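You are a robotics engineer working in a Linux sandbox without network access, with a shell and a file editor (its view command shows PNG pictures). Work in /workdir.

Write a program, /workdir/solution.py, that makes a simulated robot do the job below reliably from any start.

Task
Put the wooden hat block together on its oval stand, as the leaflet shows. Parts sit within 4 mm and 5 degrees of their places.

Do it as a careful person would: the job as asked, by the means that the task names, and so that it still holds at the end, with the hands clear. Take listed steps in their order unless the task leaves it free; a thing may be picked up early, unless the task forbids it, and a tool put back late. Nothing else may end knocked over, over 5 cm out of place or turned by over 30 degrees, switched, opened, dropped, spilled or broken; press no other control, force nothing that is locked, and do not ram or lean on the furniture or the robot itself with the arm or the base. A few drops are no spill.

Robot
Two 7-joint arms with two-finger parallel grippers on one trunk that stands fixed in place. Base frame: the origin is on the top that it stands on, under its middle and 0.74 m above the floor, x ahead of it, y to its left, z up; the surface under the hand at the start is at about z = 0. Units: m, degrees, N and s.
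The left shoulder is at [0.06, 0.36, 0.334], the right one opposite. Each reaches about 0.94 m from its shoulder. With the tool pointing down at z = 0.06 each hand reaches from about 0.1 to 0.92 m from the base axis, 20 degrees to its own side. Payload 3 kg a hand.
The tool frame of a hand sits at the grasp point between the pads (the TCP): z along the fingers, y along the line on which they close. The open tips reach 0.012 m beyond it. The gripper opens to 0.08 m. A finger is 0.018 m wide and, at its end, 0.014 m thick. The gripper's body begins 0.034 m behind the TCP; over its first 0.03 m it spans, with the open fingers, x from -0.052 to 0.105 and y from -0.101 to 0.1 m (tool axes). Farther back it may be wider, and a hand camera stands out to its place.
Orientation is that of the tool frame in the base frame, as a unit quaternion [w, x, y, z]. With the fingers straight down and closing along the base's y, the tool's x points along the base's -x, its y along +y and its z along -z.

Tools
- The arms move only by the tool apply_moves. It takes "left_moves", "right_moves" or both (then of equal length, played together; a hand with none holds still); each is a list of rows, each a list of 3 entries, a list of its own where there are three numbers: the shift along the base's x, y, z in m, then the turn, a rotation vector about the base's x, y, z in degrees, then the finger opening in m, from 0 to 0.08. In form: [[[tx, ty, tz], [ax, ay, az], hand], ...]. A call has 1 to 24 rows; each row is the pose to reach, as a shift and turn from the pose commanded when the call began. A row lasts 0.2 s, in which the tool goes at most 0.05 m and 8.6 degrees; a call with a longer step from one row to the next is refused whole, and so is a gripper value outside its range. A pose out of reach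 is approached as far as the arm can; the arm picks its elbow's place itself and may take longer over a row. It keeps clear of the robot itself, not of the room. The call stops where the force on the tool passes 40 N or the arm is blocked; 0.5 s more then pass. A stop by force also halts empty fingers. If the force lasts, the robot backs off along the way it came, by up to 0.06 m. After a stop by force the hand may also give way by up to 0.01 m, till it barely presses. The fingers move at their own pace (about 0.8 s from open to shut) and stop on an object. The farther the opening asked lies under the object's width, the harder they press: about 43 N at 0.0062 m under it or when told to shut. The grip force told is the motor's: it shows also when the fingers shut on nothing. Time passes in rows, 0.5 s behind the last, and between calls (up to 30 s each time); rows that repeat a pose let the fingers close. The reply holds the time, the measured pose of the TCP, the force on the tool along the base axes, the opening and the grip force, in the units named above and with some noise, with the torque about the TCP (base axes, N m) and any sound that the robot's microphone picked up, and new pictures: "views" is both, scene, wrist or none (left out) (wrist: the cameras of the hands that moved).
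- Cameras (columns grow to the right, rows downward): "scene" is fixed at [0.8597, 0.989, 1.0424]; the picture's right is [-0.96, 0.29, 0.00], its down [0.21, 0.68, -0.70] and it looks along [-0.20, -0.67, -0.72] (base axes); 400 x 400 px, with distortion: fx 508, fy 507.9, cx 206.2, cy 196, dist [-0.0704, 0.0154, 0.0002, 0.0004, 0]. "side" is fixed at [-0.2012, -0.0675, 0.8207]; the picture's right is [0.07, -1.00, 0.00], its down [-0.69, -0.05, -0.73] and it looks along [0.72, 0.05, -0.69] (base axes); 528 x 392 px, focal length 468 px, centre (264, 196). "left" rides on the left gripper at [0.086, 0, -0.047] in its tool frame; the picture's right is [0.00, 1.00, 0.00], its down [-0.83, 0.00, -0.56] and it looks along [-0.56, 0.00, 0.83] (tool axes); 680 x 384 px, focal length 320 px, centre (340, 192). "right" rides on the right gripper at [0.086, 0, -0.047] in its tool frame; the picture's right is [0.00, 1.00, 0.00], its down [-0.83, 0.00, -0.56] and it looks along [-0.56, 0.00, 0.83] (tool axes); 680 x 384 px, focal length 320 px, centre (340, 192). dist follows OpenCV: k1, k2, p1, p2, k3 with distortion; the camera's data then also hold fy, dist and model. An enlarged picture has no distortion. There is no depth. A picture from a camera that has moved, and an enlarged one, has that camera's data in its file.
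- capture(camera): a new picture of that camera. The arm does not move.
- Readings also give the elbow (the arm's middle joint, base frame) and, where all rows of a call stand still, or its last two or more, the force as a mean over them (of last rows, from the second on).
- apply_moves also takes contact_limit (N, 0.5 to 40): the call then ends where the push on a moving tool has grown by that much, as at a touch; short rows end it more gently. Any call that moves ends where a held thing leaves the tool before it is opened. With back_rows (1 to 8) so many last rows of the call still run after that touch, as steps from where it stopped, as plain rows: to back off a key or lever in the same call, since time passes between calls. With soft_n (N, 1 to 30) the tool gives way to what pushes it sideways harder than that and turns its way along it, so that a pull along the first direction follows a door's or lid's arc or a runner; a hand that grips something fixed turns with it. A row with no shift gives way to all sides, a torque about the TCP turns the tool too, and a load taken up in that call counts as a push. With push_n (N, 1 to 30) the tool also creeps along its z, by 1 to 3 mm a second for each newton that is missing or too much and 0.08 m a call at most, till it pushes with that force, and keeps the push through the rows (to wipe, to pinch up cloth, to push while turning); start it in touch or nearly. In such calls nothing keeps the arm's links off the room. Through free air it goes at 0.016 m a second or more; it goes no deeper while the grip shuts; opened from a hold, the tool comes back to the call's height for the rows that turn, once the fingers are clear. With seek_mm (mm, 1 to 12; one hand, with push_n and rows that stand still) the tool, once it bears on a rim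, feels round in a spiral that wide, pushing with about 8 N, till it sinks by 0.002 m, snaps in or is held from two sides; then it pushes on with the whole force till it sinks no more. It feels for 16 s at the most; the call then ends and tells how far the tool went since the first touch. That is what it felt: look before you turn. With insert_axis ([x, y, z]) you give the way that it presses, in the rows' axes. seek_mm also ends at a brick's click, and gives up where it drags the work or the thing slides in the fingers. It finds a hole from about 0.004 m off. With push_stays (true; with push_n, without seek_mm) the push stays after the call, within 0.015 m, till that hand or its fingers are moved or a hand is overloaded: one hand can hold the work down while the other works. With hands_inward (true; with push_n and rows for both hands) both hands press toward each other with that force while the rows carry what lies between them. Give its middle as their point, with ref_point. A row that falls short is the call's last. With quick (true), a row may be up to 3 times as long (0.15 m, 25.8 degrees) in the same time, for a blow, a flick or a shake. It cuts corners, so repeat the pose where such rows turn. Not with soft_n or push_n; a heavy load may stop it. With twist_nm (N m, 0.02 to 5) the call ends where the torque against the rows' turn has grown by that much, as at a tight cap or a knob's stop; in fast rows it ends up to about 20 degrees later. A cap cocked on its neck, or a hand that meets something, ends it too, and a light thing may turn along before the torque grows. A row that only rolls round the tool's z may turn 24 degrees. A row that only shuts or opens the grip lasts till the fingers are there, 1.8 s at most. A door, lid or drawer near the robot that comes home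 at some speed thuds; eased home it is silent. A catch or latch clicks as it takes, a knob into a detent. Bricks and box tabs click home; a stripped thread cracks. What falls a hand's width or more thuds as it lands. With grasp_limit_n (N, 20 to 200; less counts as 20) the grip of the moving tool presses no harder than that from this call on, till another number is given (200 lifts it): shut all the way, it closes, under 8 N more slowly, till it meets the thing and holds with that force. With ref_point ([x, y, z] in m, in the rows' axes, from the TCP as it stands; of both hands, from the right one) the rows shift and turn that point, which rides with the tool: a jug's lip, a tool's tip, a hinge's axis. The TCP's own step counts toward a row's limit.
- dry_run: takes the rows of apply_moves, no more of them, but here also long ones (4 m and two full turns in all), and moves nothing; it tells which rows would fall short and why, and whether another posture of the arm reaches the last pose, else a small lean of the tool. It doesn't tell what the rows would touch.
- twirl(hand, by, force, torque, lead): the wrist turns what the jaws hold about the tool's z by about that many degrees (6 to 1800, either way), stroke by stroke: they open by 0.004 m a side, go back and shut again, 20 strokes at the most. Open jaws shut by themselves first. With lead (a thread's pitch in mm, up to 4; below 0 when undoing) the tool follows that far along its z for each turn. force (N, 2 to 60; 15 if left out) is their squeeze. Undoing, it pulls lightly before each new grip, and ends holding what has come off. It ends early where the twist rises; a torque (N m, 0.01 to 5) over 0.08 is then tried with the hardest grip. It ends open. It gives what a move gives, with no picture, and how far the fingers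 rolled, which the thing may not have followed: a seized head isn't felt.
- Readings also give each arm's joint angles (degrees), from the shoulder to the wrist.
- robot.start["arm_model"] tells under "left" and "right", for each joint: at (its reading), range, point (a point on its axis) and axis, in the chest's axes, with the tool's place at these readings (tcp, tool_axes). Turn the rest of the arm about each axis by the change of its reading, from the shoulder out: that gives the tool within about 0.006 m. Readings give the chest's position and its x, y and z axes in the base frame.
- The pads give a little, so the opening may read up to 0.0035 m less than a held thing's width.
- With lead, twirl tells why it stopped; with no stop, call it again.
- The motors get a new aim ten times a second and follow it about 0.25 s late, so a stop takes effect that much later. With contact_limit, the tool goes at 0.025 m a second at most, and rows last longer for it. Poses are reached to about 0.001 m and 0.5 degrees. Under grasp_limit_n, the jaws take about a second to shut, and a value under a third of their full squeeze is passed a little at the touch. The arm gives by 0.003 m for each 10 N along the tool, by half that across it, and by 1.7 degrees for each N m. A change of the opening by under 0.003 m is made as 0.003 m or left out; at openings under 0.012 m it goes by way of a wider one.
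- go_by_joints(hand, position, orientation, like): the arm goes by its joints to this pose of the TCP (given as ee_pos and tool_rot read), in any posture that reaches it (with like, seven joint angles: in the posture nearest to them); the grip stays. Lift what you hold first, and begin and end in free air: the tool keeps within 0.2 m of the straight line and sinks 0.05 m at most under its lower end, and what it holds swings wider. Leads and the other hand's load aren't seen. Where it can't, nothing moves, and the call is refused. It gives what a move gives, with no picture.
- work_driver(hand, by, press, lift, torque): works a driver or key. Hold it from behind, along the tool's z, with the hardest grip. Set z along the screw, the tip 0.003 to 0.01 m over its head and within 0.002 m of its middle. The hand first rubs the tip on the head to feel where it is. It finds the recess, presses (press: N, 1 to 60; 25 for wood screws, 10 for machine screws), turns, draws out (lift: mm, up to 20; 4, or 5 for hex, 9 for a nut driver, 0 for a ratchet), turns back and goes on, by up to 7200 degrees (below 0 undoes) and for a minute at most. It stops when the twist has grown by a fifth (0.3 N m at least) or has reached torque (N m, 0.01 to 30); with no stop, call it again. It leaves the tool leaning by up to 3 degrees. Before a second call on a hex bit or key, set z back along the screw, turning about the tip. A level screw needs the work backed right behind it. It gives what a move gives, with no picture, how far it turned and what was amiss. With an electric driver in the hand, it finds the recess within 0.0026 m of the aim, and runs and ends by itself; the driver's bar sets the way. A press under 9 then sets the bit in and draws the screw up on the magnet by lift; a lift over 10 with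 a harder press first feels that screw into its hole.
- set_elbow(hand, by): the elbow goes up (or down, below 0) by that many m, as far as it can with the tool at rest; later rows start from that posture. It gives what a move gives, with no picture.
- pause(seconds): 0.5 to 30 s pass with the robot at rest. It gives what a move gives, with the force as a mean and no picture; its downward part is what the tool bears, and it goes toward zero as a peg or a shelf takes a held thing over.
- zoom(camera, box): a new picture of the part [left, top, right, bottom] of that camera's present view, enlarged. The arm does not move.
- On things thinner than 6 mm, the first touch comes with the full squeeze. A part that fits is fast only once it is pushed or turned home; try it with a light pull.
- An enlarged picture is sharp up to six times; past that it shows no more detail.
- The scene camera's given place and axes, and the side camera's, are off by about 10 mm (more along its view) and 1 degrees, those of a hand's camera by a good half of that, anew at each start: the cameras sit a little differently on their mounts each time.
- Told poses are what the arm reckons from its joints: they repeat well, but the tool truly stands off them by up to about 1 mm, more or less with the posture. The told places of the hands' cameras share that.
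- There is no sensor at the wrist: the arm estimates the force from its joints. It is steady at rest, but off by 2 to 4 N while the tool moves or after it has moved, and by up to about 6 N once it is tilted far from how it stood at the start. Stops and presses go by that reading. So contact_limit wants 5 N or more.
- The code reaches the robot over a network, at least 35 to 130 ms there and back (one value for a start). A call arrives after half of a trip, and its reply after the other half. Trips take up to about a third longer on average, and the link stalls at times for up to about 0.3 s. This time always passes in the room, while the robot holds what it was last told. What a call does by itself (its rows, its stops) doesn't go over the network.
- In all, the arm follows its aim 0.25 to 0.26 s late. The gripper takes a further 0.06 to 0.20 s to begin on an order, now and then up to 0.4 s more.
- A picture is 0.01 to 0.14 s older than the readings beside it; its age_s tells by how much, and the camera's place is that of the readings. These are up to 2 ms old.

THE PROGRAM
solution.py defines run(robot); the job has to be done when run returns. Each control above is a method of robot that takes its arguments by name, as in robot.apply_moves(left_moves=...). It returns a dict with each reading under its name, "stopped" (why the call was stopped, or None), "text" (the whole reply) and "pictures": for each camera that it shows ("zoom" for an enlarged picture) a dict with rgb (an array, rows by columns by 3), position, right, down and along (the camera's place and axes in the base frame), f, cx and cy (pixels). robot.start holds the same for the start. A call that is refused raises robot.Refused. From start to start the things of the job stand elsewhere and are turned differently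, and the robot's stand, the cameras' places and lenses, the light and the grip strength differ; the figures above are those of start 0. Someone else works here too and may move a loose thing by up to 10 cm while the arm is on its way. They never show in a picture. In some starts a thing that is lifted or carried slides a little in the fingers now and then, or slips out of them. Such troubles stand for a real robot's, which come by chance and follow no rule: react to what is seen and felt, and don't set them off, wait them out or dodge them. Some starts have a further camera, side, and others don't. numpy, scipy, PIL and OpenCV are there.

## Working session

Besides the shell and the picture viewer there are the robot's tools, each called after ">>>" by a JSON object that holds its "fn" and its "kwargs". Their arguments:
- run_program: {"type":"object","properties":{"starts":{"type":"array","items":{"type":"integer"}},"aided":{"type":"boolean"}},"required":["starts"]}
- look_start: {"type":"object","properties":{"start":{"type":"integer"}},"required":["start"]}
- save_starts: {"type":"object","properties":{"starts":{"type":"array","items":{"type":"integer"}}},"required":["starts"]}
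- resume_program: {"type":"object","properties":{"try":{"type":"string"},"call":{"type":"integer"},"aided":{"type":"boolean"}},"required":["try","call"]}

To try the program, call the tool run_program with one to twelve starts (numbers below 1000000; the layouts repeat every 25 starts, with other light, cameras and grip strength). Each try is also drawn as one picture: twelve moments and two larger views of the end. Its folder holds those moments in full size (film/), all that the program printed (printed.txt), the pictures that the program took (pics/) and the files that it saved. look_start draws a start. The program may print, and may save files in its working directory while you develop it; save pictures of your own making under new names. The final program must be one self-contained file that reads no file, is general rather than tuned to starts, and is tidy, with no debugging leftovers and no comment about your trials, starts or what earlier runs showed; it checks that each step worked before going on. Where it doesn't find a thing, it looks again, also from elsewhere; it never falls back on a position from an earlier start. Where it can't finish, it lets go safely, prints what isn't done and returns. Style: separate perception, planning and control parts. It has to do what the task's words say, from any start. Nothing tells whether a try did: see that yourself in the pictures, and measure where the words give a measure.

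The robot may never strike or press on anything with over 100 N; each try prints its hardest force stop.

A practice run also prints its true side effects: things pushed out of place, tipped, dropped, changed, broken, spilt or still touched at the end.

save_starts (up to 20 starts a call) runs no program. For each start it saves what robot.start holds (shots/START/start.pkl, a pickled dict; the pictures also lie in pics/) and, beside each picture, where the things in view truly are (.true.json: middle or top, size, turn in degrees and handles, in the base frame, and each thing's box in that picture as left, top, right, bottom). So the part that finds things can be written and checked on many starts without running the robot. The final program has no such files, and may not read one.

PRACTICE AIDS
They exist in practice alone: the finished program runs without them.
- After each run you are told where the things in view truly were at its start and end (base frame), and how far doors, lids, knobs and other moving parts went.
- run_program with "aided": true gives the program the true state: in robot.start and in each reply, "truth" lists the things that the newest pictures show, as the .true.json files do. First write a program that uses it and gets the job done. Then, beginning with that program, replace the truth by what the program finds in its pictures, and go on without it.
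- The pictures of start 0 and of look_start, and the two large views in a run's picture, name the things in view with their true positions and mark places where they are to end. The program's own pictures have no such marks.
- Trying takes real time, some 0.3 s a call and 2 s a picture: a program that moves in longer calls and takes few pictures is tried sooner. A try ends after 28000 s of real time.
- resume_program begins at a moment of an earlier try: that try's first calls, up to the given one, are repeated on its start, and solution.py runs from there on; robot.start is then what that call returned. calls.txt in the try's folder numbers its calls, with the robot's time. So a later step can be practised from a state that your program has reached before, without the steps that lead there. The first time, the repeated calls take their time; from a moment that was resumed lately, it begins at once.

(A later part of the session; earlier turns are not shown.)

```bash
cd /workdir; cat src/d_righting.py
```

```text
# ======================================================================================
# Planning: a long piece on its side is too wide for the jaws, so it is pushed with its
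# foot against the board's edge, and tipped up over that edge
# ======================================================================================

@dataclass(eq=False)
class Push:
    """The poses that a lying piece goes through, and for each way of pointing the shut fingers, those of the tool.

    The tool's poses from the level one on are the arc that tips the piece up, if the push ends with that.
    """
    motion: np.ndarray
    tools: np.ndarray
    level: int

    @property
    def tips_up(self):
        return self.tools.shape[1] > self.level


@dataclass
class Stroke:
    """A push as one arm is to make it, and where that leaves the piece."""
    hand: str
    posture: np.ndarray
    tools: np.ndarray
    arc: np.ndarray
    result: np.ndarray


class Lying:
    """The long piece on its flat or its curved side, and how a fingertip can move it.

    Its poses are those of a level frame on the floor under its centre of mass, with x toward its foot.
    """

    FOOT = 0.048
    RUN_UP = 0.012
    OVERRUN = 0.005
    FEEL = 0.011
    TIPPINGS = np.linspace(0, 84, 13)
    FIST = Gripper.points(0.0)
    # A spot to push on: the heading of the push, and how far to the left of the centre of mass it acts.
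    CROWN = (0, 0)
    SPOTS = [CROWN, (0, -0.035), (0, 0.035), (180, 0), (180, -0.02), (180, 0.02), (180, -0.055), (180, 0.055),
             (90, 0), (90, -0.03), (-90, 0), (-90, 0.03)]
    POINTINGS = [turn(Z, bearing) @ turn(Y, lean) @ turn(Z, roll) @ TOOL_DOWN for roll in range(0, 360, 30)
                 for bearing, lean in [(0, 0), *itertools.product(range(0, 360, 45), (18, 34, 50))]]

    def __init__(self, up, height, gyration):
        """Takes the way that its curved side faces, the height to push at, and how widely its weight is spread."""
        self.rest = pose((self.FOOT, 0, LONG.high[1]), np.c_[-up * Y, up * Z, -X])
        self.solid, self.height, self.gyration = Solid(apply(self.rest, LONG.corners)), height, gyration
        self.skin = self.solid.skin(0.015)
        self.base = self.skin[self.skin[:, 2] < BOARD_TOP + 0.002]

    def _touching(self, T, ahead):
        """The tool brought up to the piece from behind T; None unless it is a finger's back that meets it, clear of the pads."""
        T = shifted(T, -0.15 * ahead)
        T = shifted(T, min(self.solid.entry(apply(T, self.FIST), ahead), 0.3) * ahead)
        gaps = self.solid.distance(apply(T, self.FIST))
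        pads, body = np.abs(self.FIST[:, 1]) < 0.0075, self.FIST[:, 2] < -0.03
        return T if gaps[pads].min() > 0.0015 and gaps[body].min() > 0.004 else None

    def _fingertip(self, T, ahead):
        """The foremost and lowest point of the fingers, in the tool's frame."""
        tips = self.FIST[self.FIST[:, 2] > 0.011]
        reach = apply(T, tips) @ (ahead - Z)
        return tips[reach > reach.max() - 0.001].mean(0)

    @cached_property
    def touches(self):
        touches = {}
        for bearing, side in self.SPOTS:
            ahead, left = turn(Z, bearing)[:3, :2].T
            tools = [shifted(T, side * left + self.height * Z - apply(T, self._fingertip(T, ahead))) for T in self.POINTINGS]
            tools = [self._touching(T, ahead) for T in tools if apply(T, self.FIST)[:, 2].min() > 0.004]
            touches[bearing, side] = np.array([T for T in tools if T is not None])
        return touches

    def push(self, spot, motion, touches=None, beyond=OVERRUN):
        """The tool runs up to the spot, goes along with the piece, and a little beyond."""
        ahead = turn(Z, spot[0])[:3, 0]
        path = np.array([pose(-self.RUN_UP * ahead), *motion, motion[-1] @ pose(beyond * ahead)])
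        return Push(np.array(motion), path @ (self.touches[spot] if touches is None else touches)[:, None], len(path))

    @cached_property
    def slides(self):
        """A push beside the centre of mass turns the piece about a point on the other side of it."""
        pushes = []
        for (bearing, side), length in itertools.product(self.SPOTS, (0.025, 0.06)):
            ahead, left = turn(Z, bearing)[:3, :2].T
            pivot = -self.gyration ** 2 / (side or 1e-5) * left
            lever = self.touches[bearing, side][:, :2, 3].mean(0) - pivot[:2]
            angle = np.degrees(length / np.linalg.norm(lever)) * np.sign(pivot @ left)
            pushes.append(self.push((bearing, side), [spun(np.eye(4), pivot, a) for a in np.linspace(0, angle, 4)]))
        return pushes

    @cached_property
    def tipping(self):
        return np.array([spun(np.eye(4), self.FOOT * X + BOARD_TOP * Z, angle, Y) for angle in self.TIPPINGS])

    def _arc(self, first):
        """The fingertip lifts the crown round, while the tool leans ahead as little as will keep the pads clear."""
        tip = apply(first, self._fingertip(first, X))
        for lean in range(0, 61, 10):
            turns = self.TIPPINGS * (lean / self.TIPPINGS[-1] - 1)
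            touching = (self._touching(spun(first, tip, angle, Y), X) for angle in turns[::-1])
            touching = list(itertools.takewhile(lambda T: T is not None, touching))
            if len(touching) == len(turns):
                return self.tipping @ touching[::-1]
        return None

    @cached_property
    def arcs(self):
        return np.array([arc for arc in map(self._arc, self.touches[self.CROWN]) if arc is not None])

    def tip_up(self, motion):
        """A push on the crown that brings the foot flush with the edge, and then tips the piece up."""
        push = self.push(self.CROWN, motion, self.arcs[:, 0], self.FEEL)
        return Push(np.vstack([motion, motion[-1] @ self.tipping]), np.hstack([push.tools, motion[-1] @ self.arcs]), push.level)


class Righter:
    """Searches for the fewest pushes that stand a lying long piece on the board."""

    FLAT_DOWN, CURVE_DOWN = Lying(1, 0.016, 0.05), Lying(-1, 0.03, 0.028)
    MOST_TRIALS = 600
    COARSE_FIST = thinned(Lying.FIST, 0.012)

    def __init__(self, planner, part):
        self.planner, self.scene = planner, planner.scene
        self.lying = self.FLAT_DOWN if part.pose[2, 1] > 0 else self.CURVE_DOWN
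        self.start = self._settled(pose(apply(part.pose, Lying.FOOT * Z)) @ turn(Z, heading(-part.pose[:3, 2])))
        self.rooms = {hand: planner.router.room(hand, (part,), other_at_home=True) for hand in HANDS}
        self.obstacles = Room([thing for thing in self.scene.found() if thing not in (part, self.scene.board)],
                              [MAST] + [Solid(planner.router.body.clouds(hand)[0]) for hand in HANDS])
        halves = np.tile(BOARD.high[:2], 2)
        self.edges = [(self.scene.board.pose @ turn(Z, 90 * i) @ pose(-halves[i] * X), halves[i - 1]) for i in range(4)]

    @staticmethod
    def is_lying(part):
        return part.shape is LONG and part.pose is not None and abs(part.pose[2, 1]) > 0.8

    def _on_board(self, points):
        """How far inside the board's outline the points are."""
        return (BOARD.high[:2] - np.abs(apply(inverse(self.scene.board.pose), points)[..., :2])).min(-1)

    def _settled(self, T):
        return shifted(T, (BOARD_TOP * (self._on_board(T[:3, 3]) > 0) - T[2, 3]) * Z)

    def _has_way(self, start, push):
        """Whether the piece stays on the table, meets nothing, and doesn't have to climb onto the board."""
        poses = start @ push.motion
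        gaps = self.obstacles.clearance_at(shifted(poses, 0.008 * Z), self.lying.skin)
        overlaps = np.array([self._on_board(apply(T, self.lying.base)).max() for T in poses])
        climbs = self._on_board(start[:3, 3]) < 0 and overlaps.max() > max(overlaps[0], 0) + 0.006 and not push.tips_up
        return not climbs and gaps.min() > min(0.005, gaps[0] - 0.001) and self.scene.table.distance(poses[-1, :3, 3]) < -0.08

    def _stroke(self, start, push):
        """The easiest way for an arm to make the push, or None."""
        if not self._has_way(start, push):
            return None
        paths, options = start @ push.tools, []
        for hand in HANDS:
            gaps = self.rooms[hand].clearance_at(paths[:, [0, -1]], self.COARSE_FIST).reshape(-1, 2).min(1)
            clear = paths[gaps > 0.003]
            costs = self.planner.reach_costs(hand, clear[:, [0, -1]]).reshape(-1, 2).sum(1) if len(clear) else []
            options += [(cost + path[0, 2, 2], hand, path) for cost, path in zip(costs, clear) if cost < np.inf]
        for _, hand, path in sorted(options, key=lambda option: option[0])[:10]:
            way = [*self.planner.approach(path[0]), *path, *self.planner.approach(path[-1])[::-1]]
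            chain, room = self.planner.chains[hand], self.rooms[hand]
            (q,), _ = chain.postures(way[0])
            if (room.clearance_at(in_steps(way), Lying.FIST).min() > 0.003
                    and self.planner.strain_along(chain, q, way, room) < Planner.MOST_STRAIN):
                return Stroke(hand, q, *np.split(path, [push.level]), start @ push.motion[-1] @ self.lying.rest)
        return None

    def _dockings(self, start):
        """With its foot near an edge, the push that brings it flush; if that is a short one, it tips the piece up too."""
        for edge, half in self.edges:
            local = inverse(edge) @ start
            yaw = heading(local[:3, 0])
            corner = apply(local, (Lying.FOOT, -np.sign(yaw) * self.lying.base[:, 1].max(), 0))
            gap = -corner[0] / np.cos(np.radians(yaw))
            touching = local @ pose(gap * X)
            flush = spun(touching, corner + gap * local[:3, 0], -yaw)
            if abs(yaw) < 25 and -0.004 < gap < 0.06 and abs(flush[1, 3]) < half - 0.04:
                motion = inverse(local) @ [local, touching, flush]
                yield self.lying.tip_up(motion) if abs(yaw) < 8 and gap < 0.015 else self.lying.push(Lying.CROWN, motion)

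    def _berths(self):
        """The poses against the board's edges from which the piece can be tipped up."""
        poses = [edge @ pose((-Lying.FOOT, y, 0)) for edge, half in self.edges for y in np.arange(0.05 - half, half - 0.04, 0.03)]
        tip_up = self.lying.tip_up([np.eye(4)])
        return [T for T in poses if gap_between(T, self.start)[0] < 0.45 and self._stroke(T, tip_up)]

    @staticmethod
    def _cell(T):
        return (*np.round(T[:3, 3] / 0.012), round(heading(T[:3, 0]) / 8))

    def next_stroke(self):
        """The first push of the best series; one that was made twice from the same place isn't tried again."""
        berths, grudges = self._berths(), self.planner.grudges
        order, seen, frontier = itertools.count(), set(), []

        def branch(start, pushes_so_far, first):
            for push in [*self._dockings(start), *self.lying.slides]:
                end = start @ push.motion[-1]
                to_go = min(distance + angle / 900 for distance, angle in (gap_between(end, T) for T in berths))
                guess = pushes_so_far + (-np.inf if push.tips_up else 35 * to_go)
                heapq.heappush(frontier, (guess, next(order), start, push, pushes_so_far + 1, first))

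        if berths:
            branch(self.start, 0, None)
        for _ in range(self.MOST_TRIALS):
            if not frontier:
                break
            _, _, start, push, count, first = heapq.heappop(frontier)
            end = start @ push.motion[-1]
            cell, step = (self._cell(end), push.level), (self._cell(start), self._cell(end))
            if cell not in seen and grudges[step] < 2 and (stroke := self._stroke(start, push)):
                first = first or (stroke, step)
                if push.tips_up:
                    grudges[first[1]] += 1
                    return first[0]
                seen.add(cell)
                branch(self._settled(end), count, first)
        return None
```

>>> {"fn": "resume_program", "kwargs": {"try": "026_start12", "call": 254}}

```text
start 12: the program ran to its end; ended at 673 s after 26 calls; force stops 0; side effects: none; picture: runs/033_start12/film.png
truly, at the start (base frame, m): oval block stand middle [0.524, 0.081, 0.03], turned 89.0 degrees; brim half middle [0.521, -0.128, 0.026], turned -91.0 degrees; brim half middle [0.564, -0.331, 0.026], turned -78.0 degrees; long crown piece middle [0.357, 0.396, 0.061], turned -133.0 degrees; long crown piece middle [0.485, 0.392, 0.063], turned -90.0 degrees; short crown piece middle [0.65, 0.281, 0.063], turned 168.0 degrees; short crown piece middle [0.618, 0.355, 0.063], turned 86.0 degrees; key piece middle [0.649, 0.484, 0.073], turned 140.0 degrees; hat board middle [0.524, 0.081, 0.006], turned 89.0 degrees
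truly, at the end (base frame, m): oval block stand middle [0.525, 0.081, 0.03], turned 89.0 degrees; brim half middle [0.524, 0.014, 0.042], turned -91.0 degrees; brim half middle [0.526, 0.148, 0.042], turned 89.0 degrees; long crown piece middle [0.388, 0.443, 0.063], turned -91.0 degrees; long crown piece middle [0.576, 0.079, 0.079], turned -91.0 degrees; short crown piece middle [0.651, 0.281, 0.063], turned 168.0 degrees; short crown piece middle [0.619, 0.354, 0.063], turned 86.0 degrees; key piece middle [0.65, 0.484, 0.073], turned 140.0 degrees; leaflet middle [0.21, 0.027, 0.133], turned 83.0 degrees; hat board middle [0.525, 0.081, 0.006], turned 89.0 degrees
13 [[-0.52, -0.7, 0.48], [-0.85, 0.44, -0.28], [-0.02, -0.56, -0.83]]
```

```bash
cd /workdir; cat src/a_geometry.py src/b_models.py
```

```text
import heapq
import itertools
from collections import Counter
from dataclasses import dataclass
from functools import cached_property

import cv2
import numpy as np
from scipy.linalg import block_diag
from scipy.spatial import ConvexHull, cKDTree
from scipy.spatial.transform import Rotation

# ======================================================================================
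# Geometry: poses are 4 x 4 matrices, lengths are in metres and angles in degrees
# ======================================================================================

X, Y, Z = np.eye(3)


def unit(v):
    v = np.asarray(v, float)
    return v / np.maximum(np.linalg.norm(v, axis=-1, keepdims=True), 1e-12)


def pose(position=(0, 0, 0), rotation=None):
    T = np.eye(4)
    T[:3, 3] = position
    if rotation is not None:
        T[:3, :3] = rotation
    return T


def turn(axis, degrees):
    return pose(rotation=cv2.Rodrigues(np.radians(degrees) * unit(axis))[0])


def inverse(T):
    return pose(-T[:3, :3].T @ T[:3, 3], T[:3, :3].T)


def apply(T, points):
    return np.asarray(points) @ T[:3, :3].T + T[:3, 3]


def shifted(T, shift):
    return pose(shift) @ T


def spun(T, centre, degrees, axis=Z):
    """T turned about an axis through the centre."""
    return pose(centre) @ turn(axis, degrees) @ pose(-centre) @ T


def nudged(T, twist):
    """T shifted by twist[:3] and turned about its own origin by twist[3:] (radians)."""
    return pose(T[:3, 3] + twist[:3], cv2.Rodrigues(np.asarray(twist[3:], float))[0] @ T[:3, :3])


def twist_between(A, B):
    """The twist that nudges A into B."""
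    return np.r_[B[:3, 3] - A[:3, 3], Rotation.from_matrix(B[:3, :3] @ A[:3, :3].T).as_rotvec()]


def gap_between(A, B):
    """Distance and angle from one pose to another."""
    twist = twist_between(A, B)
    return np.linalg.norm(twist[:3]), np.degrees(np.linalg.norm(twist[3:]))


def between(A, B, share):
    return nudged(A, share * twist_between(A, B))


def angle_between(a, b):
    return np.degrees(np.arccos(np.clip(unit(a) @ unit(b), -1, 1)))


def heading(v):
    return np.degrees(np.arctan2(v[1], v[0]))


def box_corners(low, high):
    return np.array(list(itertools.product(*zip(low, high))), float)


def passes_within(eye, points, centre, radius):
    """Which of the lines from the eye to the points come that near to the centre."""
    rays = points - eye
    reach = np.clip(rays @ (centre - eye) / (rays * rays).sum(1), 0, 1)
    return np.linalg.norm(eye + reach[:, None] * rays - centre, axis=1) < radius


class Solid:
    """A convex body, kept as its corners and its faces' planes."""

    def __init__(self, points):
        self.hull = ConvexHull(points)
        self.corners = self.hull.points[self.hull.vertices]
        planes = self.hull.equations
        self.planes = planes[np.unique(planes.round(4), axis=0, return_index=True)[1]]
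        self.centre = (self.corners.min(0) + self.corners.max(0)) / 2
        self.radius = np.linalg.norm(self.corners - self.centre, axis=1).max()

    def distance(self, points):
        """How far outside the points lie at least; below zero inside."""
        return (points @ self.planes[:, :3].T + self.planes[:, 3]).max(-1)

    def _crossing(self, origins, rays, grow=0.0):
        """At what share of each ray from its origin it enters the body, and at what it leaves."""
        height = origins @ self.planes[:, :3].T + self.planes[:, 3] - grow
        rate = rays @ self.planes[:, :3].T
        crossing = -height / np.where(np.abs(rate) < 1e-12, 1e-12, rate)
        return np.where(rate <= -1e-12, crossing, -np.inf).max(1), np.where(rate > -1e-12, crossing, np.inf).min(1)

    def entry(self, points, direction):
        """How far the points can go in that direction till the first one touches the body."""
        enter, leave = self._crossing(points, direction)
        return enter[enter < leave].min(initial=np.inf)

    def hides(self, eye, points, grow=0.0):
        """Which of the sight lines from the eye to the points pass through the body."""
        near = passes_within(eye, points, self.centre, self.radius + max(2 * grow, 0))
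        hidden = np.zeros(len(points), bool)
        if near.any():
            enter, leave = self._crossing(eye, points[near] - eye, grow)
            hidden[near] = np.maximum(enter, 0) < np.minimum(leave, 1)
        return hidden

    def skin(self, spacing):
        """Points all over the surface, about that far apart."""
        points = []
        for a, b, c in self.hull.points[self.hull.simplices]:
            n = int(np.ceil(max(np.linalg.norm(b - a), np.linalg.norm(c - a), np.linalg.norm(c - b)) / spacing * 1.5))
            i, j = np.nonzero(np.add.outer(np.arange(n + 1), np.arange(n + 1)) <= n)
            points.append(a + np.outer(i / n, b - a) + np.outer(j / n, c - a))
        return thinned(np.vstack([self.corners] + points), spacing)


def thinned(points, spacing):
    return points[np.sort(np.unique(np.round(points / spacing), axis=0, return_index=True)[1])]



# ======================================================================================
# Models: the things of the job and the robot
# ======================================================================================

class Shape:
    """A rigid thing, as convex solids that block and hide, and as edges that can be seen.

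    A loft is a stack of closed rings; a mark is a line on a face, with that face's normal.
    """

    def __init__(self, name, lofts, marks=(), rings_per_solid=None, marks_only=False):
        self.name = name
        edges = [] if marks_only else [self._loft_edges(np.array(loft, float)) for loft in lofts]
        for line, normal in marks:
            edges.append((np.stack([line[:-1], line[1:]], 1), np.tile(normal, (len(line) - 1, 2, 1))))
        self.ends, self.normals = (np.concatenate(column) for column in zip(*edges))
        bend = (self.normals[:, 0] * self.normals[:, 1]).sum(1)
        self.sharp = bend < 0.6
        self.sharp[len(bend) - sum(len(line) - 1 for line, _ in marks):] = True
        self.solids = []
        for loft in lofts:
            step = rings_per_solid or len(loft)
            self.solids += [Solid(np.vstack(loft[i:i + step + 1])) for i in range(0, len(loft) - 1, step)]
        self.corners = np.vstack([solid.corners for solid in self.solids])
        self.core = np.array([solid.corners.mean(0) for solid in self.solids])
        self.low, self.high = self.corners.min(0), self.corners.max(0)
        self.middle = (self.low + self.high) / 2

    @staticmethod
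    def _loft_edges(rings):
        beside = np.roll(rings, -1, 1)
        centres = rings.mean(1, keepdims=True)
        faces = unit(np.cross(beside[1:] - rings[:-1], rings[1:] - beside[:-1]))
        faces *= np.sign((faces * (rings[:-1] - centres[:-1])).sum())
        caps = unit(np.cross(rings - centres, beside - centres).sum(1, keepdims=True))
        caps *= np.sign((caps[0] * (centres[1] - centres[0])).sum())
        layers = np.concatenate([np.broadcast_to(-caps[:1], rings[:1].shape), faces,
                                 np.broadcast_to(caps[-1:], rings[:1].shape)])
        ends = [np.stack([rings[:-1], rings[1:]], 2), np.stack([rings, beside], 2)]
        normals = [np.stack([faces, np.roll(faces, 1, 1)], 2), np.stack([layers[:-1], layers[1:]], 2)]
        return tuple(np.concatenate([a.reshape(-1, 2, 3) for a in pair]) for pair in (ends, normals))

    def distance(self, points):
        return np.min([solid.distance(points) for solid in self.solids], 0)

    def hides(self, eye, points, grow):
        hidden = np.zeros(len(points), bool)
        if passes_within(eye, points, self.middle, np.linalg.norm(self.high - self.middle)).any():
            for solid in self.solids:
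                hidden |= solid.hides(eye, points, grow)
        return hidden

    @cached_property
    def skin(self):
        return thinned(np.vstack([solid.skin(0.01) for solid in self.solids]), 0.008)


def arc(a, b, z, angles):
    return np.c_[a * np.cos(angles), b * np.sin(angles), np.full(len(angles), z)]


def oval(a, b, z, count):
    return arc(a, b, z, np.arange(count) * 2 * np.pi / count)


def oblong(a, b, z):
    return np.array([[a, b, z], [-a, b, z], [-a, -b, z], [a, -b, z]])


def closed(ring):
    return np.vstack([ring, ring[:1]])


BOARD_TOP = 0.011
STAND_TOP = 0.0158
PEG = np.array([0.0635, 0.0784, 0.0])
PEG_TOP = 0.0377
BRIM_TOP = 0.030
BRIM_INSIDE = (0.0906, 0.0757)
BRIM_OUTSIDE = (0.1326, 0.1176)
CROWN_TOP = 0.1037
SLOT = (0.036, 0.025)
KNOB_RADIUS = 0.011

# Where each part's origin, the middle of its foot, lies on the stand.
SEATS = {"brim half": np.array([0.066, 0, 0]), "long crown piece": np.array([0, 0.05, 0]),
         "short crown piece": np.array([0.063, 0, 0]), "key piece": np.zeros(3)}


def crown_levels():
    """Half axes and height of the crown's oval, from its foot up over its shoulder."""
    shoulder = np.linspace(0, np.pi / 2, 8)
    return [(0.0899, 0.0748, 0.0)] + [(0.05 + 0.0399 * c, 0.0361 + 0.0387 * c, CROWN_TOP - 0.0336 * (1 - s))
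                                      for c, s in zip(np.cos(shoulder), np.sin(shoulder))]


def long_shape():
    rings = [arc(a, b, z, np.pi / 2 + np.arccos(SLOT[1] / b) * np.linspace(-1, 1, 21)) for a, b, z in crown_levels()]
    return Shape("long crown piece", [np.array(rings) - SEATS["long crown piece"]])


def short_shape():
    rings = [np.vstack([[SLOT[0], -SLOT[1], z], arc(a, b, z, np.arcsin(SLOT[1] / b) * np.linspace(-1, 1, 9)),
                        [SLOT[0], SLOT[1], z]]) for a, b, z in crown_levels()]
    return Shape("short crown piece", [np.array(rings) - SEATS["short crown piece"]])


def key_shape():
    block = [oblong(SLOT[0] - 0.002, SLOT[1] - 0.002, 0), oblong(*SLOT, 0.005), oblong(*SLOT, CROWN_TOP)]
    knob = [oval(r, r, z, 20) for r, z in ((KNOB_RADIUS, 0.111), (KNOB_RADIUS, 0.122), (KNOB_RADIUS - 0.002, 0.124))]
    return Shape("key piece", [block, knob])


def brim_shape():
    (ia, ib), (oa, ob) = BRIM_INSIDE, BRIM_OUTSIDE
    section = [(ia, ib, 0), (oa, ob, 0.0007), (oa, ob, 0.0116), (ia + 0.002, ib + 0.002, BRIM_TOP), (ia, ib, 0.028)]
    rings = np.stack([arc(*corner, np.linspace(-np.pi / 2, np.pi / 2, 49)) for corner in section], 1)
    holes = []
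    for side in (-1, 1):
        normal = unit(Z + 0.46 * unit([0.48, 0.88 * side, 0]))
        rim = closed(oval(0.0044, 0.0044, 0, 12))
        rim[:, 2] = 0.0232 - rim @ normal / normal[2]
        holes.append((rim + PEG * [1, side, 1] - SEATS["brim half"], normal))
    return Shape("brim half", [rings - SEATS["brim half"]], holes, rings_per_solid=4)


def stand_shape():
    plate = [oval(0.1367, 0.1217, z, 72) for z in (0.0018, STAND_TOP)]
    peg = np.array([oval(r, r, z, 12) for r, z in ((0.004, STAND_TOP), (0.004, PEG_TOP - 0.004), (0.002, PEG_TOP))])
    return Shape("stand", [plate] + [peg + PEG * [i, j, 1] for i in (-1, 1) for j in (-1, 1)])


def board_shape():
    felt = closed(oblong(0.4044, 0.1494, BOARD_TOP))
    return Shape("board", [[oblong(0.41, 0.155, z) for z in (0, BOARD_TOP)]], [(felt, Z)], marks_only=True)


# The leaflet's leaning page, and the ovals printed on it: middle and half axes.
PAGE = pose((0.0955, 0, 0)) @ turn(Y, 63) @ turn(Z, 90)
PRINTED_OVALS = ((0.1257, 0.0673, 0.058, 0.0528), (-0.0255, 0.063, 0.0685, 0.042), (-0.1506, 0.193, 0.0455, 0.0252))


def printed_ovals(scale=1.0):
    return [apply(PAGE, scale * oval(a, b, 0, 24) + [u, v, 0]) for u, v, a, b in PRINTED_OVALS]


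def leaflet_shape():
    ends = [[(0.0955, y, 0), (-0.0393, y, 0.2646), (-0.0965, y, 0)] for y in (-0.21, 0.21)]
    plan, hat, stand = printed_ovals()
    lines = [closed(plan), closed(printed_ovals(0.625)[0]), hat[12:], closed(stand)]
    return Shape("leaflet", [ends], [(line, PAGE[:3, 2]) for line in lines], marks_only=True)


BOARD, STAND, LEAFLET = board_shape(), stand_shape(), leaflet_shape()
BRIM, LONG, SHORT, KEY = brim_shape(), long_shape(), short_shape(), key_shape()
LEAFLET_ORDER = (BRIM, BRIM, LONG, LONG, SHORT, SHORT, KEY)

HANDS = ("left", "right")
FULL_OPENING = 0.08
CAMERA_ON_TOOL = pose((0.086, 0, -0.047)) @ turn(Y, -34.25) @ turn(Z, 90)
MAST = Solid(box_corners((-0.1, -0.06, 0), (0.03, 0.06, 0.9)))


def other(hand):
    return HANDS[hand == "left"]


class Gripper:
    """The gripper's surface in the tool frame, as one cloud of points for each convex piece."""

    FINGER = Solid([(x * half, y, z) for x in (-1, 1) for half, thick, z in
                    ((0.009, 0.0145, 0.012), (0.0105, 0.027, -0.021), (0.0105, 0.027, -0.034))
                    for y in (0, thick)]).skin(0.004)
    BODY = [Solid(corners).skin(0.009) for corners in (
        np.vstack([oblong(0.02, 0.1, -0.034), oblong(0.032, 0.103, -0.06), oblong(0.032, 0.103, -0.1)]),
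        box_corners((-0.052, -0.02, -0.075), (-0.03, 0.02, -0.04)),
        box_corners((0.07, -0.016, -0.078), (0.115, 0.016, -0.036)),
        box_corners((0.03, -0.01, -0.1), (0.09, 0.01, -0.06)))]

    @classmethod
    def fingers(cls, opening):
        return [(cls.FINGER + opening / 2 * Y) * [1, side, 1] for side in (-1, 1)]

    @classmethod
    def points(cls, opening):
        return np.vstack(cls.fingers(opening) + cls.BODY)


class Chain:
    """The kinematics of one arm. Every method works on many postures at once."""

    EASY = np.array([0.0, -10.0, 0.0, 130.0, 0.0, 62.0, 0.0])
    RADII = np.array([0.09, 0.072, 0.08, 0.065, 0.058])
    BALL = 1.12 * unit([p for p in itertools.product((-1, 0, 1), repeat=3) if any(p)])

    def __init__(self, model, chest):
        self.zero = np.array(model["at"])
        self.low, self.high = np.array(model["range"]).T
        self.points = apply(chest, model["point"])
        self.axes = unit(model["axis"]) @ chest[:3, :3].T
        self.tool = chest @ pose(model["tcp"], Rotation.from_matrix(np.array(model["tool_axes"]).T).as_matrix())
        self.shoulder = self.points[0]

    def forward(self, q):
        """The joints' points and axes and the tool's pose."""
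        angles = np.radians(np.atleast_2d(q) - self.zero)
        T = np.tile(np.eye(4), (len(angles), 1, 1))
        points, axes = np.empty((2, len(angles), 7, 3))
        for j, (point, axis) in enumerate(zip(self.points, self.axes)):
            points[:, j] = T[:, :3, :3] @ point + T[:, :3, 3]
            axes[:, j] = T[:, :3, :3] @ axis
            K = np.cross(np.eye(3), axis)
            a = angles[:, j, None, None]
            step = np.zeros_like(T)
            step[:, :3, :3] = np.eye(3) + np.sin(a) * K + (1 - np.cos(a)) * (K @ K)
            step[:, :3, 3] = point - step[:, :3, :3] @ point
            step[:, 3, 3] = 1
            T = T @ step
        return points, axes, T @ self.tool

    def links(self, q):
        """Both ends of each link, and the tool's pose."""
        points, _, T = self.forward(q)
        shoulder, upper, elbow, wrist = points[:, 0], points[:, 2], points[:, 3], points[:, 4]
        tcp, axis = T[:, :3, 3], T[:, :3, 2]
        ends = [(shoulder * [1, 1, 0], shoulder), (shoulder, upper), (elbow + 0.13 * (upper - shoulder), wrist),
                (wrist, tcp - 0.207 * axis), (tcp - 0.22 * axis, tcp - 0.14 * axis)]
        return np.array(ends).transpose(2, 0, 1, 3), T

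    def balls(self, q):
        """Centres and radii of balls that cover the moving links."""
        ends = self.links(q)[0][:, 1:]
        return np.linspace(ends[:, :, 0], ends[:, :, 1], 6, axis=2).reshape(len(ends), -1, 3), np.repeat(self.RADII[1:], 6)

    def clouds(self, q, opening):
        """The arm with its gripper in one posture, as a cloud of points for each convex piece."""
        (ends,), (T,) = self.links(q)
        return ([(pair[:, None] + radius * self.BALL).reshape(-1, 3) for pair, radius in zip(ends, self.RADII)]
                + [apply(T, cloud) for cloud in Gripper.fingers(opening) + Gripper.BODY])

    def follow(self, q, goals, rounds=12, ease=0.0):
        """Postures near q that reach the goals, and whether they do."""
        goals = np.reshape(goals, (-1, 4, 4))
        q = np.array(np.broadcast_to(q, (len(goals), 7)), float)
        for left in range(rounds, -1, -1):
            points, axes, T = self.forward(q)
            spin = Rotation.from_matrix(goals[:, :3, :3] @ T[:, :3, :3].transpose(0, 2, 1)).as_rotvec()
            error = np.c_[goals[:, :3, 3] - T[:, :3, 3], 0.3 * spin]
            if not left:
                return q, np.linalg.norm(error, axis=1) < 0.002
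            J = np.concatenate([np.cross(axes, T[:, None, :3, 3] - points), 0.3 * axes], 2)
            pull = np.radians(self.EASY - q) * [0, 0.5, 1, 0, 0.3, 0, 0] * ease * (left > 3)
            error = error - np.einsum("nji,nj->ni", J, pull)
            step = pull + (J @ np.linalg.solve(J.transpose(0, 2, 1) @ J + 2e-4 * np.eye(6), error[..., None]))[..., 0]
            step /= np.maximum(1, np.abs(step).max(1, keepdims=True) / 0.5)
            q = np.clip(q + np.degrees(step), self.low + 2, self.high - 2)

    def postures(self, goals):
        """For each goal the easy, elbow-up posture, and whether it reaches."""
        goals = np.reshape(goals, (-1, 4, 4))
        q = np.tile(self.EASY, (len(goals), 1))
        reach = goals[:, :3, 3] - 0.2 * goals[:, :3, 2] - self.shoulder
        ahead = self.forward(self.EASY)[2][0, :3, 3] - self.shoulder
        q[:, 0] = np.degrees(np.arctan2(reach[:, 1], reach[:, 0]) - np.arctan2(ahead[1], ahead[0])) * self.axes[0, 2]
        _, axes, T = self.forward(q)
        quats = Rotation.from_matrix(goals[:, :3, :3] @ T[:, :3, :3].transpose(0, 2, 1)).as_quat()
        roll = np.degrees(2 * np.arctan2((quats[:, :3] * axes[:, 6]).sum(1), quats[:, 3]))
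        middle = (self.low[6] + self.high[6]) / 2
        q[:, 6] = (roll - middle + 180) % 360 - 180 + middle
        return self.follow(q, goals, rounds=22, ease=0.4)

    def strain(self, q):
        """Zero for postures well inside the joints' ranges, one at a limit or with the arm stretched out."""
        room = np.minimum(q - self.low - [0, 0, 0, 25, 0, 0, 0], self.high - q)
        return np.clip(1 - room / [30, 20, 30, 20, 30, 25, 35], 0, None).max(-1)
```

```bash
cd /workdir; cat src/d_planning.py src/e_control.py
```

```text
# ======================================================================================
# Planning: clearances, routes and viewpoints
# ======================================================================================

TOOL_DOWN = turn(Y, 180)


class Room:
    """The table and all the solids that a moving arm has to keep clear of."""

    FAR = 0.04

    def __init__(self, things, solids=()):
        self.solids = [(solid, thing.pose) for thing in things for solid in thing.shape.solids]
        self.solids += [(solid, np.eye(4)) for solid in solids]

    def clearance(self, clouds, radii=0.0):
        """For each cloud of points or balls, the least distance to anything, FAR at most."""
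        points = clouds.reshape(-1, 3)
        radii = np.broadcast_to(radii, clouds.shape[:2]).ravel()
        gaps = np.minimum(points[:, 2] - radii, self.FAR)
        reach = self.FAR + radii.max()
        for solid, T in self.solids:
            corners = apply(T, solid.corners)
            low, high = corners.min(0) - reach, corners.max(0) + reach
            near = np.flatnonzero(points[:, 2] < high[2])
            near = near[((points[near] > low) & (points[near] < high)).all(1)]
            gaps[near] = np.minimum(gaps[near], solid.distance(apply(inverse(T), points[near])) - radii[near])
        return gaps.reshape(len(clouds), -1).min(1)

    def clearance_at(self, poses, points):
        """The clearance of one rigid cloud at each of the poses."""
        poses = np.reshape(poses, (-1, 4, 4))
        return self.clearance(points @ poses[:, :3, :3].transpose(0, 2, 1) + poses[:, None, :3, 3])

    def hides(self, eye, points):
        hidden = np.zeros(len(points), bool)
        for solid, T in self.solids:
            hidden |= solid.hides(apply(inverse(T), eye), apply(inverse(T), points), -0.001)
        return hidden


def viewpoint(eye, target, facing):
    """The tool pose whose camera looks from eye at target, with the picture's lower edge toward a heading."""
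    along = unit(np.subtract(target, eye))
    right = unit(np.cross(turn(Z, facing)[:3, 0] + 0.5 * Z, along))
    return pose(eye, np.c_[right, np.cross(along, right), along]) @ inverse(CAMERA_ON_TOOL)


def mirrored(hand, point):
    return np.multiply(point, [1, 1 if hand == "left" else -1, 1])


def survey_poses(hand, again=False):
    """Views from high up that cover this hand's side of the table; again, from other places."""
    views = [((0.42, 0.46, 0.54), (0.62, 0.42, 0), 0), ((0.38, 0.12, 0.54), (0.58, 0.18, 0), 25),
             ((0.62, 0.16, 0.54), (0.26, 0.16, 0), -165), ((0.56, 0.62, 0.52), (0.48, 0.36, 0), -95)]
    if again:
        views = [((0.36, 0.50, 0.58), (0.44, 0.36, 0), -60), ((0.72, 0.34, 0.52), (0.40, 0.34, 0), -150),
                 ((0.55, 0.02, 0.56), (0.55, 0.34, 0), 70), ((0.42, 0.25, 0.58), (0.70, 0.25, 0), 0)]
    side = mirrored(hand, Y)[1]
    return [viewpoint(mirrored(hand, eye), mirrored(hand, target), side * facing) for eye, target, facing in views]


def in_steps(poses, length=0.02, degrees=10.0):
    """The straight lines through the poses, cut into steps; without the first pose."""
    path = []
    for start, goal in zip(poses, poses[1:]):
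        distance, angle = gap_between(start, goal)
        count = max(int(np.ceil(max(distance / length, angle / degrees))), 1)
        path += [between(start, goal, (i + 1) / count) for i in range(count)]
    return path


class Router:
    """Finds postures and routes for the arms as they stand, among the things as they are believed to lie."""

    ROUTE_GAP = 0.025
    DETOURS = [(x, y, z) for z in (0, 0.12) for x in (0, -0.12, 0.12) for y in (0, -0.15, 0.15) if x or y]
    COARSE_GRIPPER = thinned(Gripper.points(FULL_OPENING), 0.02)

    def __init__(self, body, scene):
        self.body, self.scene = body, scene
        self.homes = {hand: chain.postures(pose(mirrored(hand, (0.4, 0.52, 0.42))) @ TOOL_DOWN)[0][0]
                      for hand, chain in body.chains.items()}

    def room(self, hand, without=(), other_at_home=False):
        idle = other(hand)
        clouds = self.body.chains[idle].clouds(self.homes[idle], FULL_OPENING) if other_at_home else self.body.clouds(idle)
        return Room([thing for thing in self.scene.found() if thing not in without],
                    [MAST] + [Solid(cloud) for cloud in clouds[:5] + [np.vstack(clouds[5:])]])

    def clearance(self, hand, q, room):
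        """The clearance of the whole arm in each posture."""
        chain = self.body.chains[hand]
        return np.minimum(room.clearance(*chain.balls(q)), room.clearance_at(chain.forward(q)[2], self.COARSE_GRIPPER))

    def route(self, hand, goal):
        """Postures that lead to the goal through free air, or None."""
        chain, start, room = self.body.chains[hand], self.body.joints(hand), self.room(hand)
        ends = chain.forward([start, goal])[2]
        routes = [[goal]]
        for rise in (0.08, 0.2):
            (above_start, above_goal), _ = chain.follow([start, goal], shifted(ends, rise * Z))
            routes += [[above_goal, goal], [above_start, goal], [above_start, above_goal, goal]]
        routes += [[self.homes[hand], goal], [above_start, self.homes[hand], above_goal, goal]]
        detours, reached = chain.follow(start, [shifted(ends[0], shift) for shift in self.DETOURS], rounds=20)
        routes += [[detour, *rest, goal] for rest in ([], [above_goal]) for detour in detours[reached]]
        needed = min(self.ROUTE_GAP, self.clearance(hand, np.array([start, goal]), room).min() - 0.002)
        lowest = min(*ends[:, 2, 3], 0.3) - 0.02
        for route in routes:
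            path = np.vstack([np.linspace(a, b, int(np.abs(b - a).max() / 4) + 2) for a, b in zip([start] + route, route)])
            if chain.forward(path)[2][:, 2, 3].min() > lowest and self.clearance(hand, path, room).min() > needed:
                return route
        return None

    def watching(self, hand, points):
        """Postures, the best first, in which this hand's camera sees the points crosswise to the other one's."""
        chain, target = self.body.chains[hand], points.mean(0)
        eyes = np.array([target + distance * (turn(Z, bearing) @ turn(Y, -rise))[:3, 0]
                         for distance in (0.36, 0.46) for rise in (35, 48) for bearing in range(0, 360, 15)])
        q, reached = chain.postures([viewpoint(eye, target, heading(target - eye)) for eye in eyes])
        clouds, room = self.body.clouds(other(hand)), self.room(hand)
        sinking = Room([], [Solid(np.vstack([cloud + 0.07 * Z, cloud - 0.12 * Z])) for cloud in clouds])
        usable = reached & (chain.strain(q) < 0.7)
        usable &= np.minimum(self.clearance(hand, q, room), self.clearance(hand, q, sinking)) > 0.035
        screens = Room([self.scene.leaflet] if self.scene.leaflet.pose is not None else [], map(Solid, clouds))
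        other_view = unit(self.body.tool(other(hand))[:3, 0] * [1, 1, 0])
        costs = [abs(unit((eye - target) * [1, 1, 0]) @ other_view) + 3 * screens.hides(eye, points).mean()
                 + 2 * np.linalg.norm(eye - target) + eye[2] for eye in eyes[usable]]
        return q[usable][np.argsort(costs + 0.5 * chain.strain(q[usable]))]


@dataclass
class Transfer:
    hand: str
    part: Estimate
    grasp: Grasp
    goal: Goal
    posture: np.ndarray = None


class Planner:
    """Chooses which part goes where, in which hand and by which grasp."""

    BACK_OFF = np.array([pose(-distance * Z) for distance in (0, 0.008, 0.02, 0.04, 0.06)])
    HOVER_HEIGHT = 0.21
    LEAST_REACH = 0.32
    LEAST_GAP = 0.0012
    CARRY_GAP = 0.018
    MOST_STRAIN = 0.88

    def __init__(self, router, assembly):
        self.router, self.assembly, self.scene, self.chains = router, assembly, router.scene, router.body.chains
        self.grudges = Counter()

    def approach(self, tool):
        """The tool high over a grasp, with its wrist well off the shoulders, and then in line with it."""
        ready = tool @ self.BACK_OFF[-1]
        hover = shifted(ready, max(self.HOVER_HEIGHT - ready[2, 3], 0.02) * Z)
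        for chain in self.chains.values():
            away = (apply(hover, -0.2 * Z) - chain.shoulder) * [1, 1, 0]
            hover = shifted(hover, max(self.LEAST_REACH - np.linalg.norm(away), 0) * unit(away))
        return hover, ready

    def crowding(self, room, tool, grasp, way=()):
        """From zero for a gripper with room on its way to or from a grasp, to infinite where it would hit."""
        gaps = room.clearance_at(tool @ self.BACK_OFF, grasp.points)
        path = in_steps([*way, tool, *self.approach(tool)[::-1]], 0.03)
        if gaps.min() < self.LEAST_GAP or room.clearance_at(path, grasp.points).min() < self.LEAST_GAP:
            return np.inf
        return 4 * np.mean(np.clip(1 - gaps / 0.012, 0, 1) ** 2)

    def is_free(self, goal, part, without=()):
        loose = [thing for thing in self.assembly.loose() if thing.pose is not None and thing not in (part, *without)]
        poses = shifted(self.assembly.way(goal), 0.004 * Z)
        return Room(loose).clearance_at(poses, part.shape.skin).min() > 0.003

    def spots(self, part):
        """Places on the board with the most room round them, where the part could stand for a while."""
        if self.scene.board.pose is None:
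            return []
        room = np.vstack([apply(thing.pose, thing.shape.skin) for thing in self.scene.found()
                          if thing not in (part, self.scene.board)])
        half = BOARD.high[:2] - np.linalg.norm(part.shape.corners[:, :2], axis=1).max() - 0.008
        grid = itertools.product(*(np.linspace(-h, h, int(2 * h / 0.035) + 1) for h in half))
        points = apply(self.scene.board.pose, [(x, y, BOARD_TOP) for x, y in grid])
        space = np.minimum(cKDTree(room[:, :2]).query(points[:, :2])[0], 0.3 - half[1])
        merits, chosen = space - 0.1 * np.linalg.norm(points - part.pose[:3, 3], axis=1), []
        while len(chosen) < 6 and merits.max() > -1:
            chosen.append(points[merits.argmax()])
            merits[np.linalg.norm(points - chosen[-1], axis=1) < 0.07] = -1
        return [Goal(part.shape, pose(point) @ turn(Z, yaw), on_stand=False) for point in chosen for yaw in range(0, 360, 30)
                if self._stands_clear(part, pose(point) @ turn(Z, yaw), room)]

    @staticmethod
    def _stands_clear(part, T, room):
        near = room[np.linalg.norm((room - T[:3, 3])[:, :2], axis=1) < 0.2] * [1, 1, 0] + (T[2, 3] + 0.005) * Z
        return not len(near) or part.shape.distance(apply(inverse(T), near)).min() > 0.025

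    def _carry_paths(self, start, end, hold, room):
        """Clear paths, each as low as it can be, turning either way round."""
        shape, to_part = hold.part.shape, inverse(hold.grasp)
        load = np.vstack([apply(to_part, shape.skin), thinned(Gripper.points(hold.planned.width), 0.015)])
        lowest = [apply(T @ to_part, shape.corners)[:, 2].min() for T in (start, end)]
        first = max(lowest[0] + 0.02 * (lowest[0] < 0.06), lowest[1] + 0.012)
        for long_way in (False, True):
            for height in np.r_[first + np.arange(0, 0.12, 0.015), 0.24, 0.3]:
                up, over = shifted(start, (height - lowest[0]) * Z), shifted(end, (height - lowest[1]) * Z)
                twist = twist_between(up, over)
                if long_way:
                    twist[3:] *= 1 - 2 * np.pi / max(np.linalg.norm(twist[3:]), 1e-3)
                if np.linalg.norm(twist[3:]) > 4.8:
                    break
                path = [nudged(up, share * twist) for share in (0, 1 / 3, 2 / 3, 1)]
                if room.clearance_at([up] + in_steps(path, 0.025, 12), load).min() > self.CARRY_GAP:
                    yield 0.3 * long_way + 2 * (height - first), path
                    break

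    def carry(self, hand, q, start, hold, goal, room, most_strain=MOST_STRAIN):
        """The best path that takes a part from the tool's start to above the goal, and its cost."""
        way = self.assembly.way(goal) @ hold.grasp
        least, best = np.inf, None
        for cost, path in self._carry_paths(start, way[0], hold, room):
            strain = self.strain_along(self.chains[hand], q, [start] + path + list(way), room)
            if strain < most_strain and cost + strain ** 2 < least:
                least, best = cost + strain ** 2, path
                if strain < 0.4:
                    break
        return least, best

    @staticmethod
    def strain_along(chain, q, poses, room):
        """The worst strain of an arm that follows the poses; infinite where it can't, or would hit something."""
        postures = []
        for T in in_steps(poses, 0.06, 20):
            (q,), (reached,) = chain.follow(q, T, rounds=4)
            if not reached:
                return np.inf
            postures.append(q)
        return chain.strain(np.array(postures)).max() if room.clearance(*chain.balls(postures)).min() > 0.008 else np.inf

    def reach_costs(self, hand, tools):
        q, reached = self.chains[hand].postures(tools)
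        strain = self.chains[hand].strain(q)
        return np.where(reached & (strain < self.MOST_STRAIN), 2 * strain ** 2, np.inf)

    def _options(self, part, goals, without):
        """Transfers of the part whose two ends can be reached, each with the least that it will cost."""
        room = Room([thing for thing in self.scene.found() if thing not in (part, *without)])
        picks = {grasp: T for grasp in GRASPS[part.shape] if (T := part.pose @ grasp.pose)[2, 2] < -0.5}
        costs = {grasp: grasp.cost + self.crowding(room, T, grasp) for grasp, T in picks.items()}
        grasps = [grasp for grasp, cost in costs.items() if cost < np.inf]
        goals = [goal for goal in goals if self.is_free(goal, part, without)]
        if not grasps or not goals:
            return
        for hand in HANDS:
            for grasp, pick_cost in zip(grasps, self.reach_costs(hand, [picks[grasp] for grasp in grasps])):
                if pick_cost == np.inf:
                    continue
                ends = [self.assembly.way(goal)[-1] @ grasp.pose for goal in goals]
                for goal, end, place_cost in zip(goals, ends, self.reach_costs(hand, ends)):
                    distance, angle = gap_between(picks[grasp], end)
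                    cost = costs[grasp] + pick_cost + place_cost + distance + angle / 400
                    cost += self.grudges[hand, grasp] + self.grudges[part]
                    if cost < np.inf:
                        yield cost, Transfer(hand, part, grasp, goal)

    def _checked_cost(self, transfer, room, limit):
        """What a transfer costs beyond its two ends' reach; infinite if it can't be done for less than the limit."""
        hand, part, grasp = transfer.hand, transfer.part, transfer.grasp
        way, pick = self.assembly.way(transfer.goal) @ grasp.pose, part.pose @ grasp.pose
        cost = self.crowding(room, way[-1], grasp, way[:-1])
        if cost >= limit:
            return np.inf
        chain, (hover, ready) = self.chains[hand], self.approach(pick)
        transfer.posture = chain.postures(hover)[0][0]
        strain = self.strain_along(chain, transfer.posture, [hover, ready, pick], room)
        if strain > self.MOST_STRAIN or cost + strain ** 2 >= limit:
            return np.inf
        q, hold = chain.follow(transfer.posture, pick)[0][0], Hold(hand, part, grasp.pose, grasp)
        return cost + strain ** 2 + self.carry(hand, q, pick, hold, transfer.goal, room)[0]

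    def best_transfer(self, parts, goals_of, without=()):
        options = sorted((option for part in parts for option in self._options(part, goals_of(part), without)),
                         key=lambda option: option[0])
        rooms = {(hand, part): self.router.room(hand, (part, *without), other_at_home=True) for hand in HANDS for part in parts}
        least, best = np.inf, None
        for cost, transfer in options[:200]:
            if cost + 0.3 >= least:
                break
            cost += self._checked_cost(transfer, rooms[transfer.hand, transfer.part], least - cost)
            if cost < least:
                least, best = cost, transfer
        return best

    def seats(self, part):
        return self.assembly.free_seats(part.shape)

    def next_transfer(self):
        """A due part into its seat, or else to where it can be held better; but first whatever blocks that."""
        due = [part for part in self.assembly.due() if part.pose is not None]
        others = [part for part in self.assembly.loose() if part.pose is not None and part not in due]
        for goals in (self.seats, self.spots):
            if transfer := self.best_transfer(due, goals):
                return transfer
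            if others and self.best_transfer(due, goals, others):
                blockers = others
                for part in others:
                    fewer = [blocker for blocker in blockers if blocker is not part]
                    blockers = fewer if fewer and self.best_transfer(due, goals, fewer) else blockers
                if transfer := self.best_transfer(blockers, self.spots):
                    return transfer
        return None

    def delivery(self, hold, goals):
        """The first of the goals that the part can be taken to as it is held, with the path there."""
        body, room = self.router.body, self.router.room(hold.hand, (hold.part,))
        held = Grasp(hold.grasp, hold.planned.width - 0.005, 0.0)
        for goal in goals:
            if self.is_free(goal, hold.part) and self.has_room(room, self.assembly.way(goal) @ hold.grasp, held):
                path = self.carry(hold.hand, body.joints(hold.hand), body.tool(hold.hand), hold, goal, room, np.inf)[1]
                if path:
                    return goal, path
        return None, None

    @staticmethod
    def has_room(room, way, grasp):
        return room.clearance_at(in_steps(way), grasp.points).min() > -0.002


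# ======================================================================================
# Control: the robot's readings and moves
# ======================================================================================

class Setback(Exception):
    """A step didn't work; the job goes on from a fresh look."""


class Body:
    """The robot, with poses in place of its rows and readings."""

    ROWS_PER_CALL = 20

    def __init__(self, robot):
        self.robot, self.state = robot, robot.start
        chest = pose(self.state["chest position"], np.array(self.state["chest axes"]).T)
        self.chains = {hand: Chain(self.state["arm_model"][hand], chest) for hand in HANDS}
        self.openings = dict.fromkeys(HANDS, FULL_OPENING)

    def call(self, control, **arguments):
        try:
            reply = getattr(self.robot, control)(**arguments)
        except self.robot.Refused as refusal:
            raise Setback(f"{control} was refused: {refusal}")
        self.state = {**self.state, **reply}
        return reply

    def tool(self, hand):
        w, x, y, z = self.state[hand + "_tool_rot"]
        return pose(self.state[hand + "_ee_pos"], Rotation.from_quat([x, y, z, w]).as_matrix())

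    def joints(self, hand):
        return np.array(self.state[hand + "_joint angles"])

    def width(self, hand):
        return self.state[hand + "_width"]

    def force(self, hand):
        return np.array(self.state[hand + "_wrist_force"])

    def clouds(self, hand):
        return self.chains[hand].clouds(self.joints(hand), self.width(hand))

    def move(self, hand, poses, step=0.03, **options):
        """Takes the tool through the poses in straight lines; tells why it stopped early, if it did."""
        path = [self.tool(hand)] + in_steps([self.tool(hand), *poses], step, 250 * step)
        for first in range(0, len(path) - 1, self.ROWS_PER_CALL):
            twists = [twist_between(path[first], T) for T in path[first + 1:first + 1 + self.ROWS_PER_CALL]]
            rows = [[t[:3].tolist(), np.degrees(t[3:]).tolist(), self.openings[hand]] for t in twists]
            stopped = self.call("apply_moves", **{hand + "_moves": rows}, **options)["stopped"]
            if stopped:
                return stopped
        return None

    def set_opening(self, hand, opening):
        self.openings[hand] = opening
        self.call("apply_moves", **{hand + "_moves": [[[0, 0, 0], [0, 0, 0], opening]] * 3})

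    def picture(self, hand, of=None):
        """A new picture of the hand's camera; enlarged to show the given points, if there are any."""
        if of is None:
            return self.call("capture", camera=hand)["pictures"][hand]
        lens = self.robot.start["pictures"][hand]
        size, local = np.array(lens["rgb"].shape[1::-1]), apply(inverse(self.tool(hand) @ CAMERA_ON_TOOL), of)
        pixels = local[:, :2] / local[:, 2:] * lens["f"] + [lens["cx"], lens["cy"]]
        box = np.clip([pixels.min(0) - 8, pixels.max(0) + 8], 0, size)
        return self.call("zoom", camera=hand, box=np.int32(box).ravel().tolist())["pictures"]["zoom"]

    def swing(self, hand, q):
        """Takes the arm to a posture by its joints."""
        T = self.chains[hand].forward(q)[2][0]
        x, y, z, w = Rotation.from_matrix(T[:3, :3]).as_quat()
        reply = self.call("go_by_joints", hand=hand, position=T[:3, 3].tolist(), orientation=[w, x, y, z], like=q.tolist())
        if reply["stopped"] or gap_between(self.tool(hand), T)[0] > 0.02:
            raise Setback(f"the {hand} arm didn't arrive: {reply['stopped']}")
```

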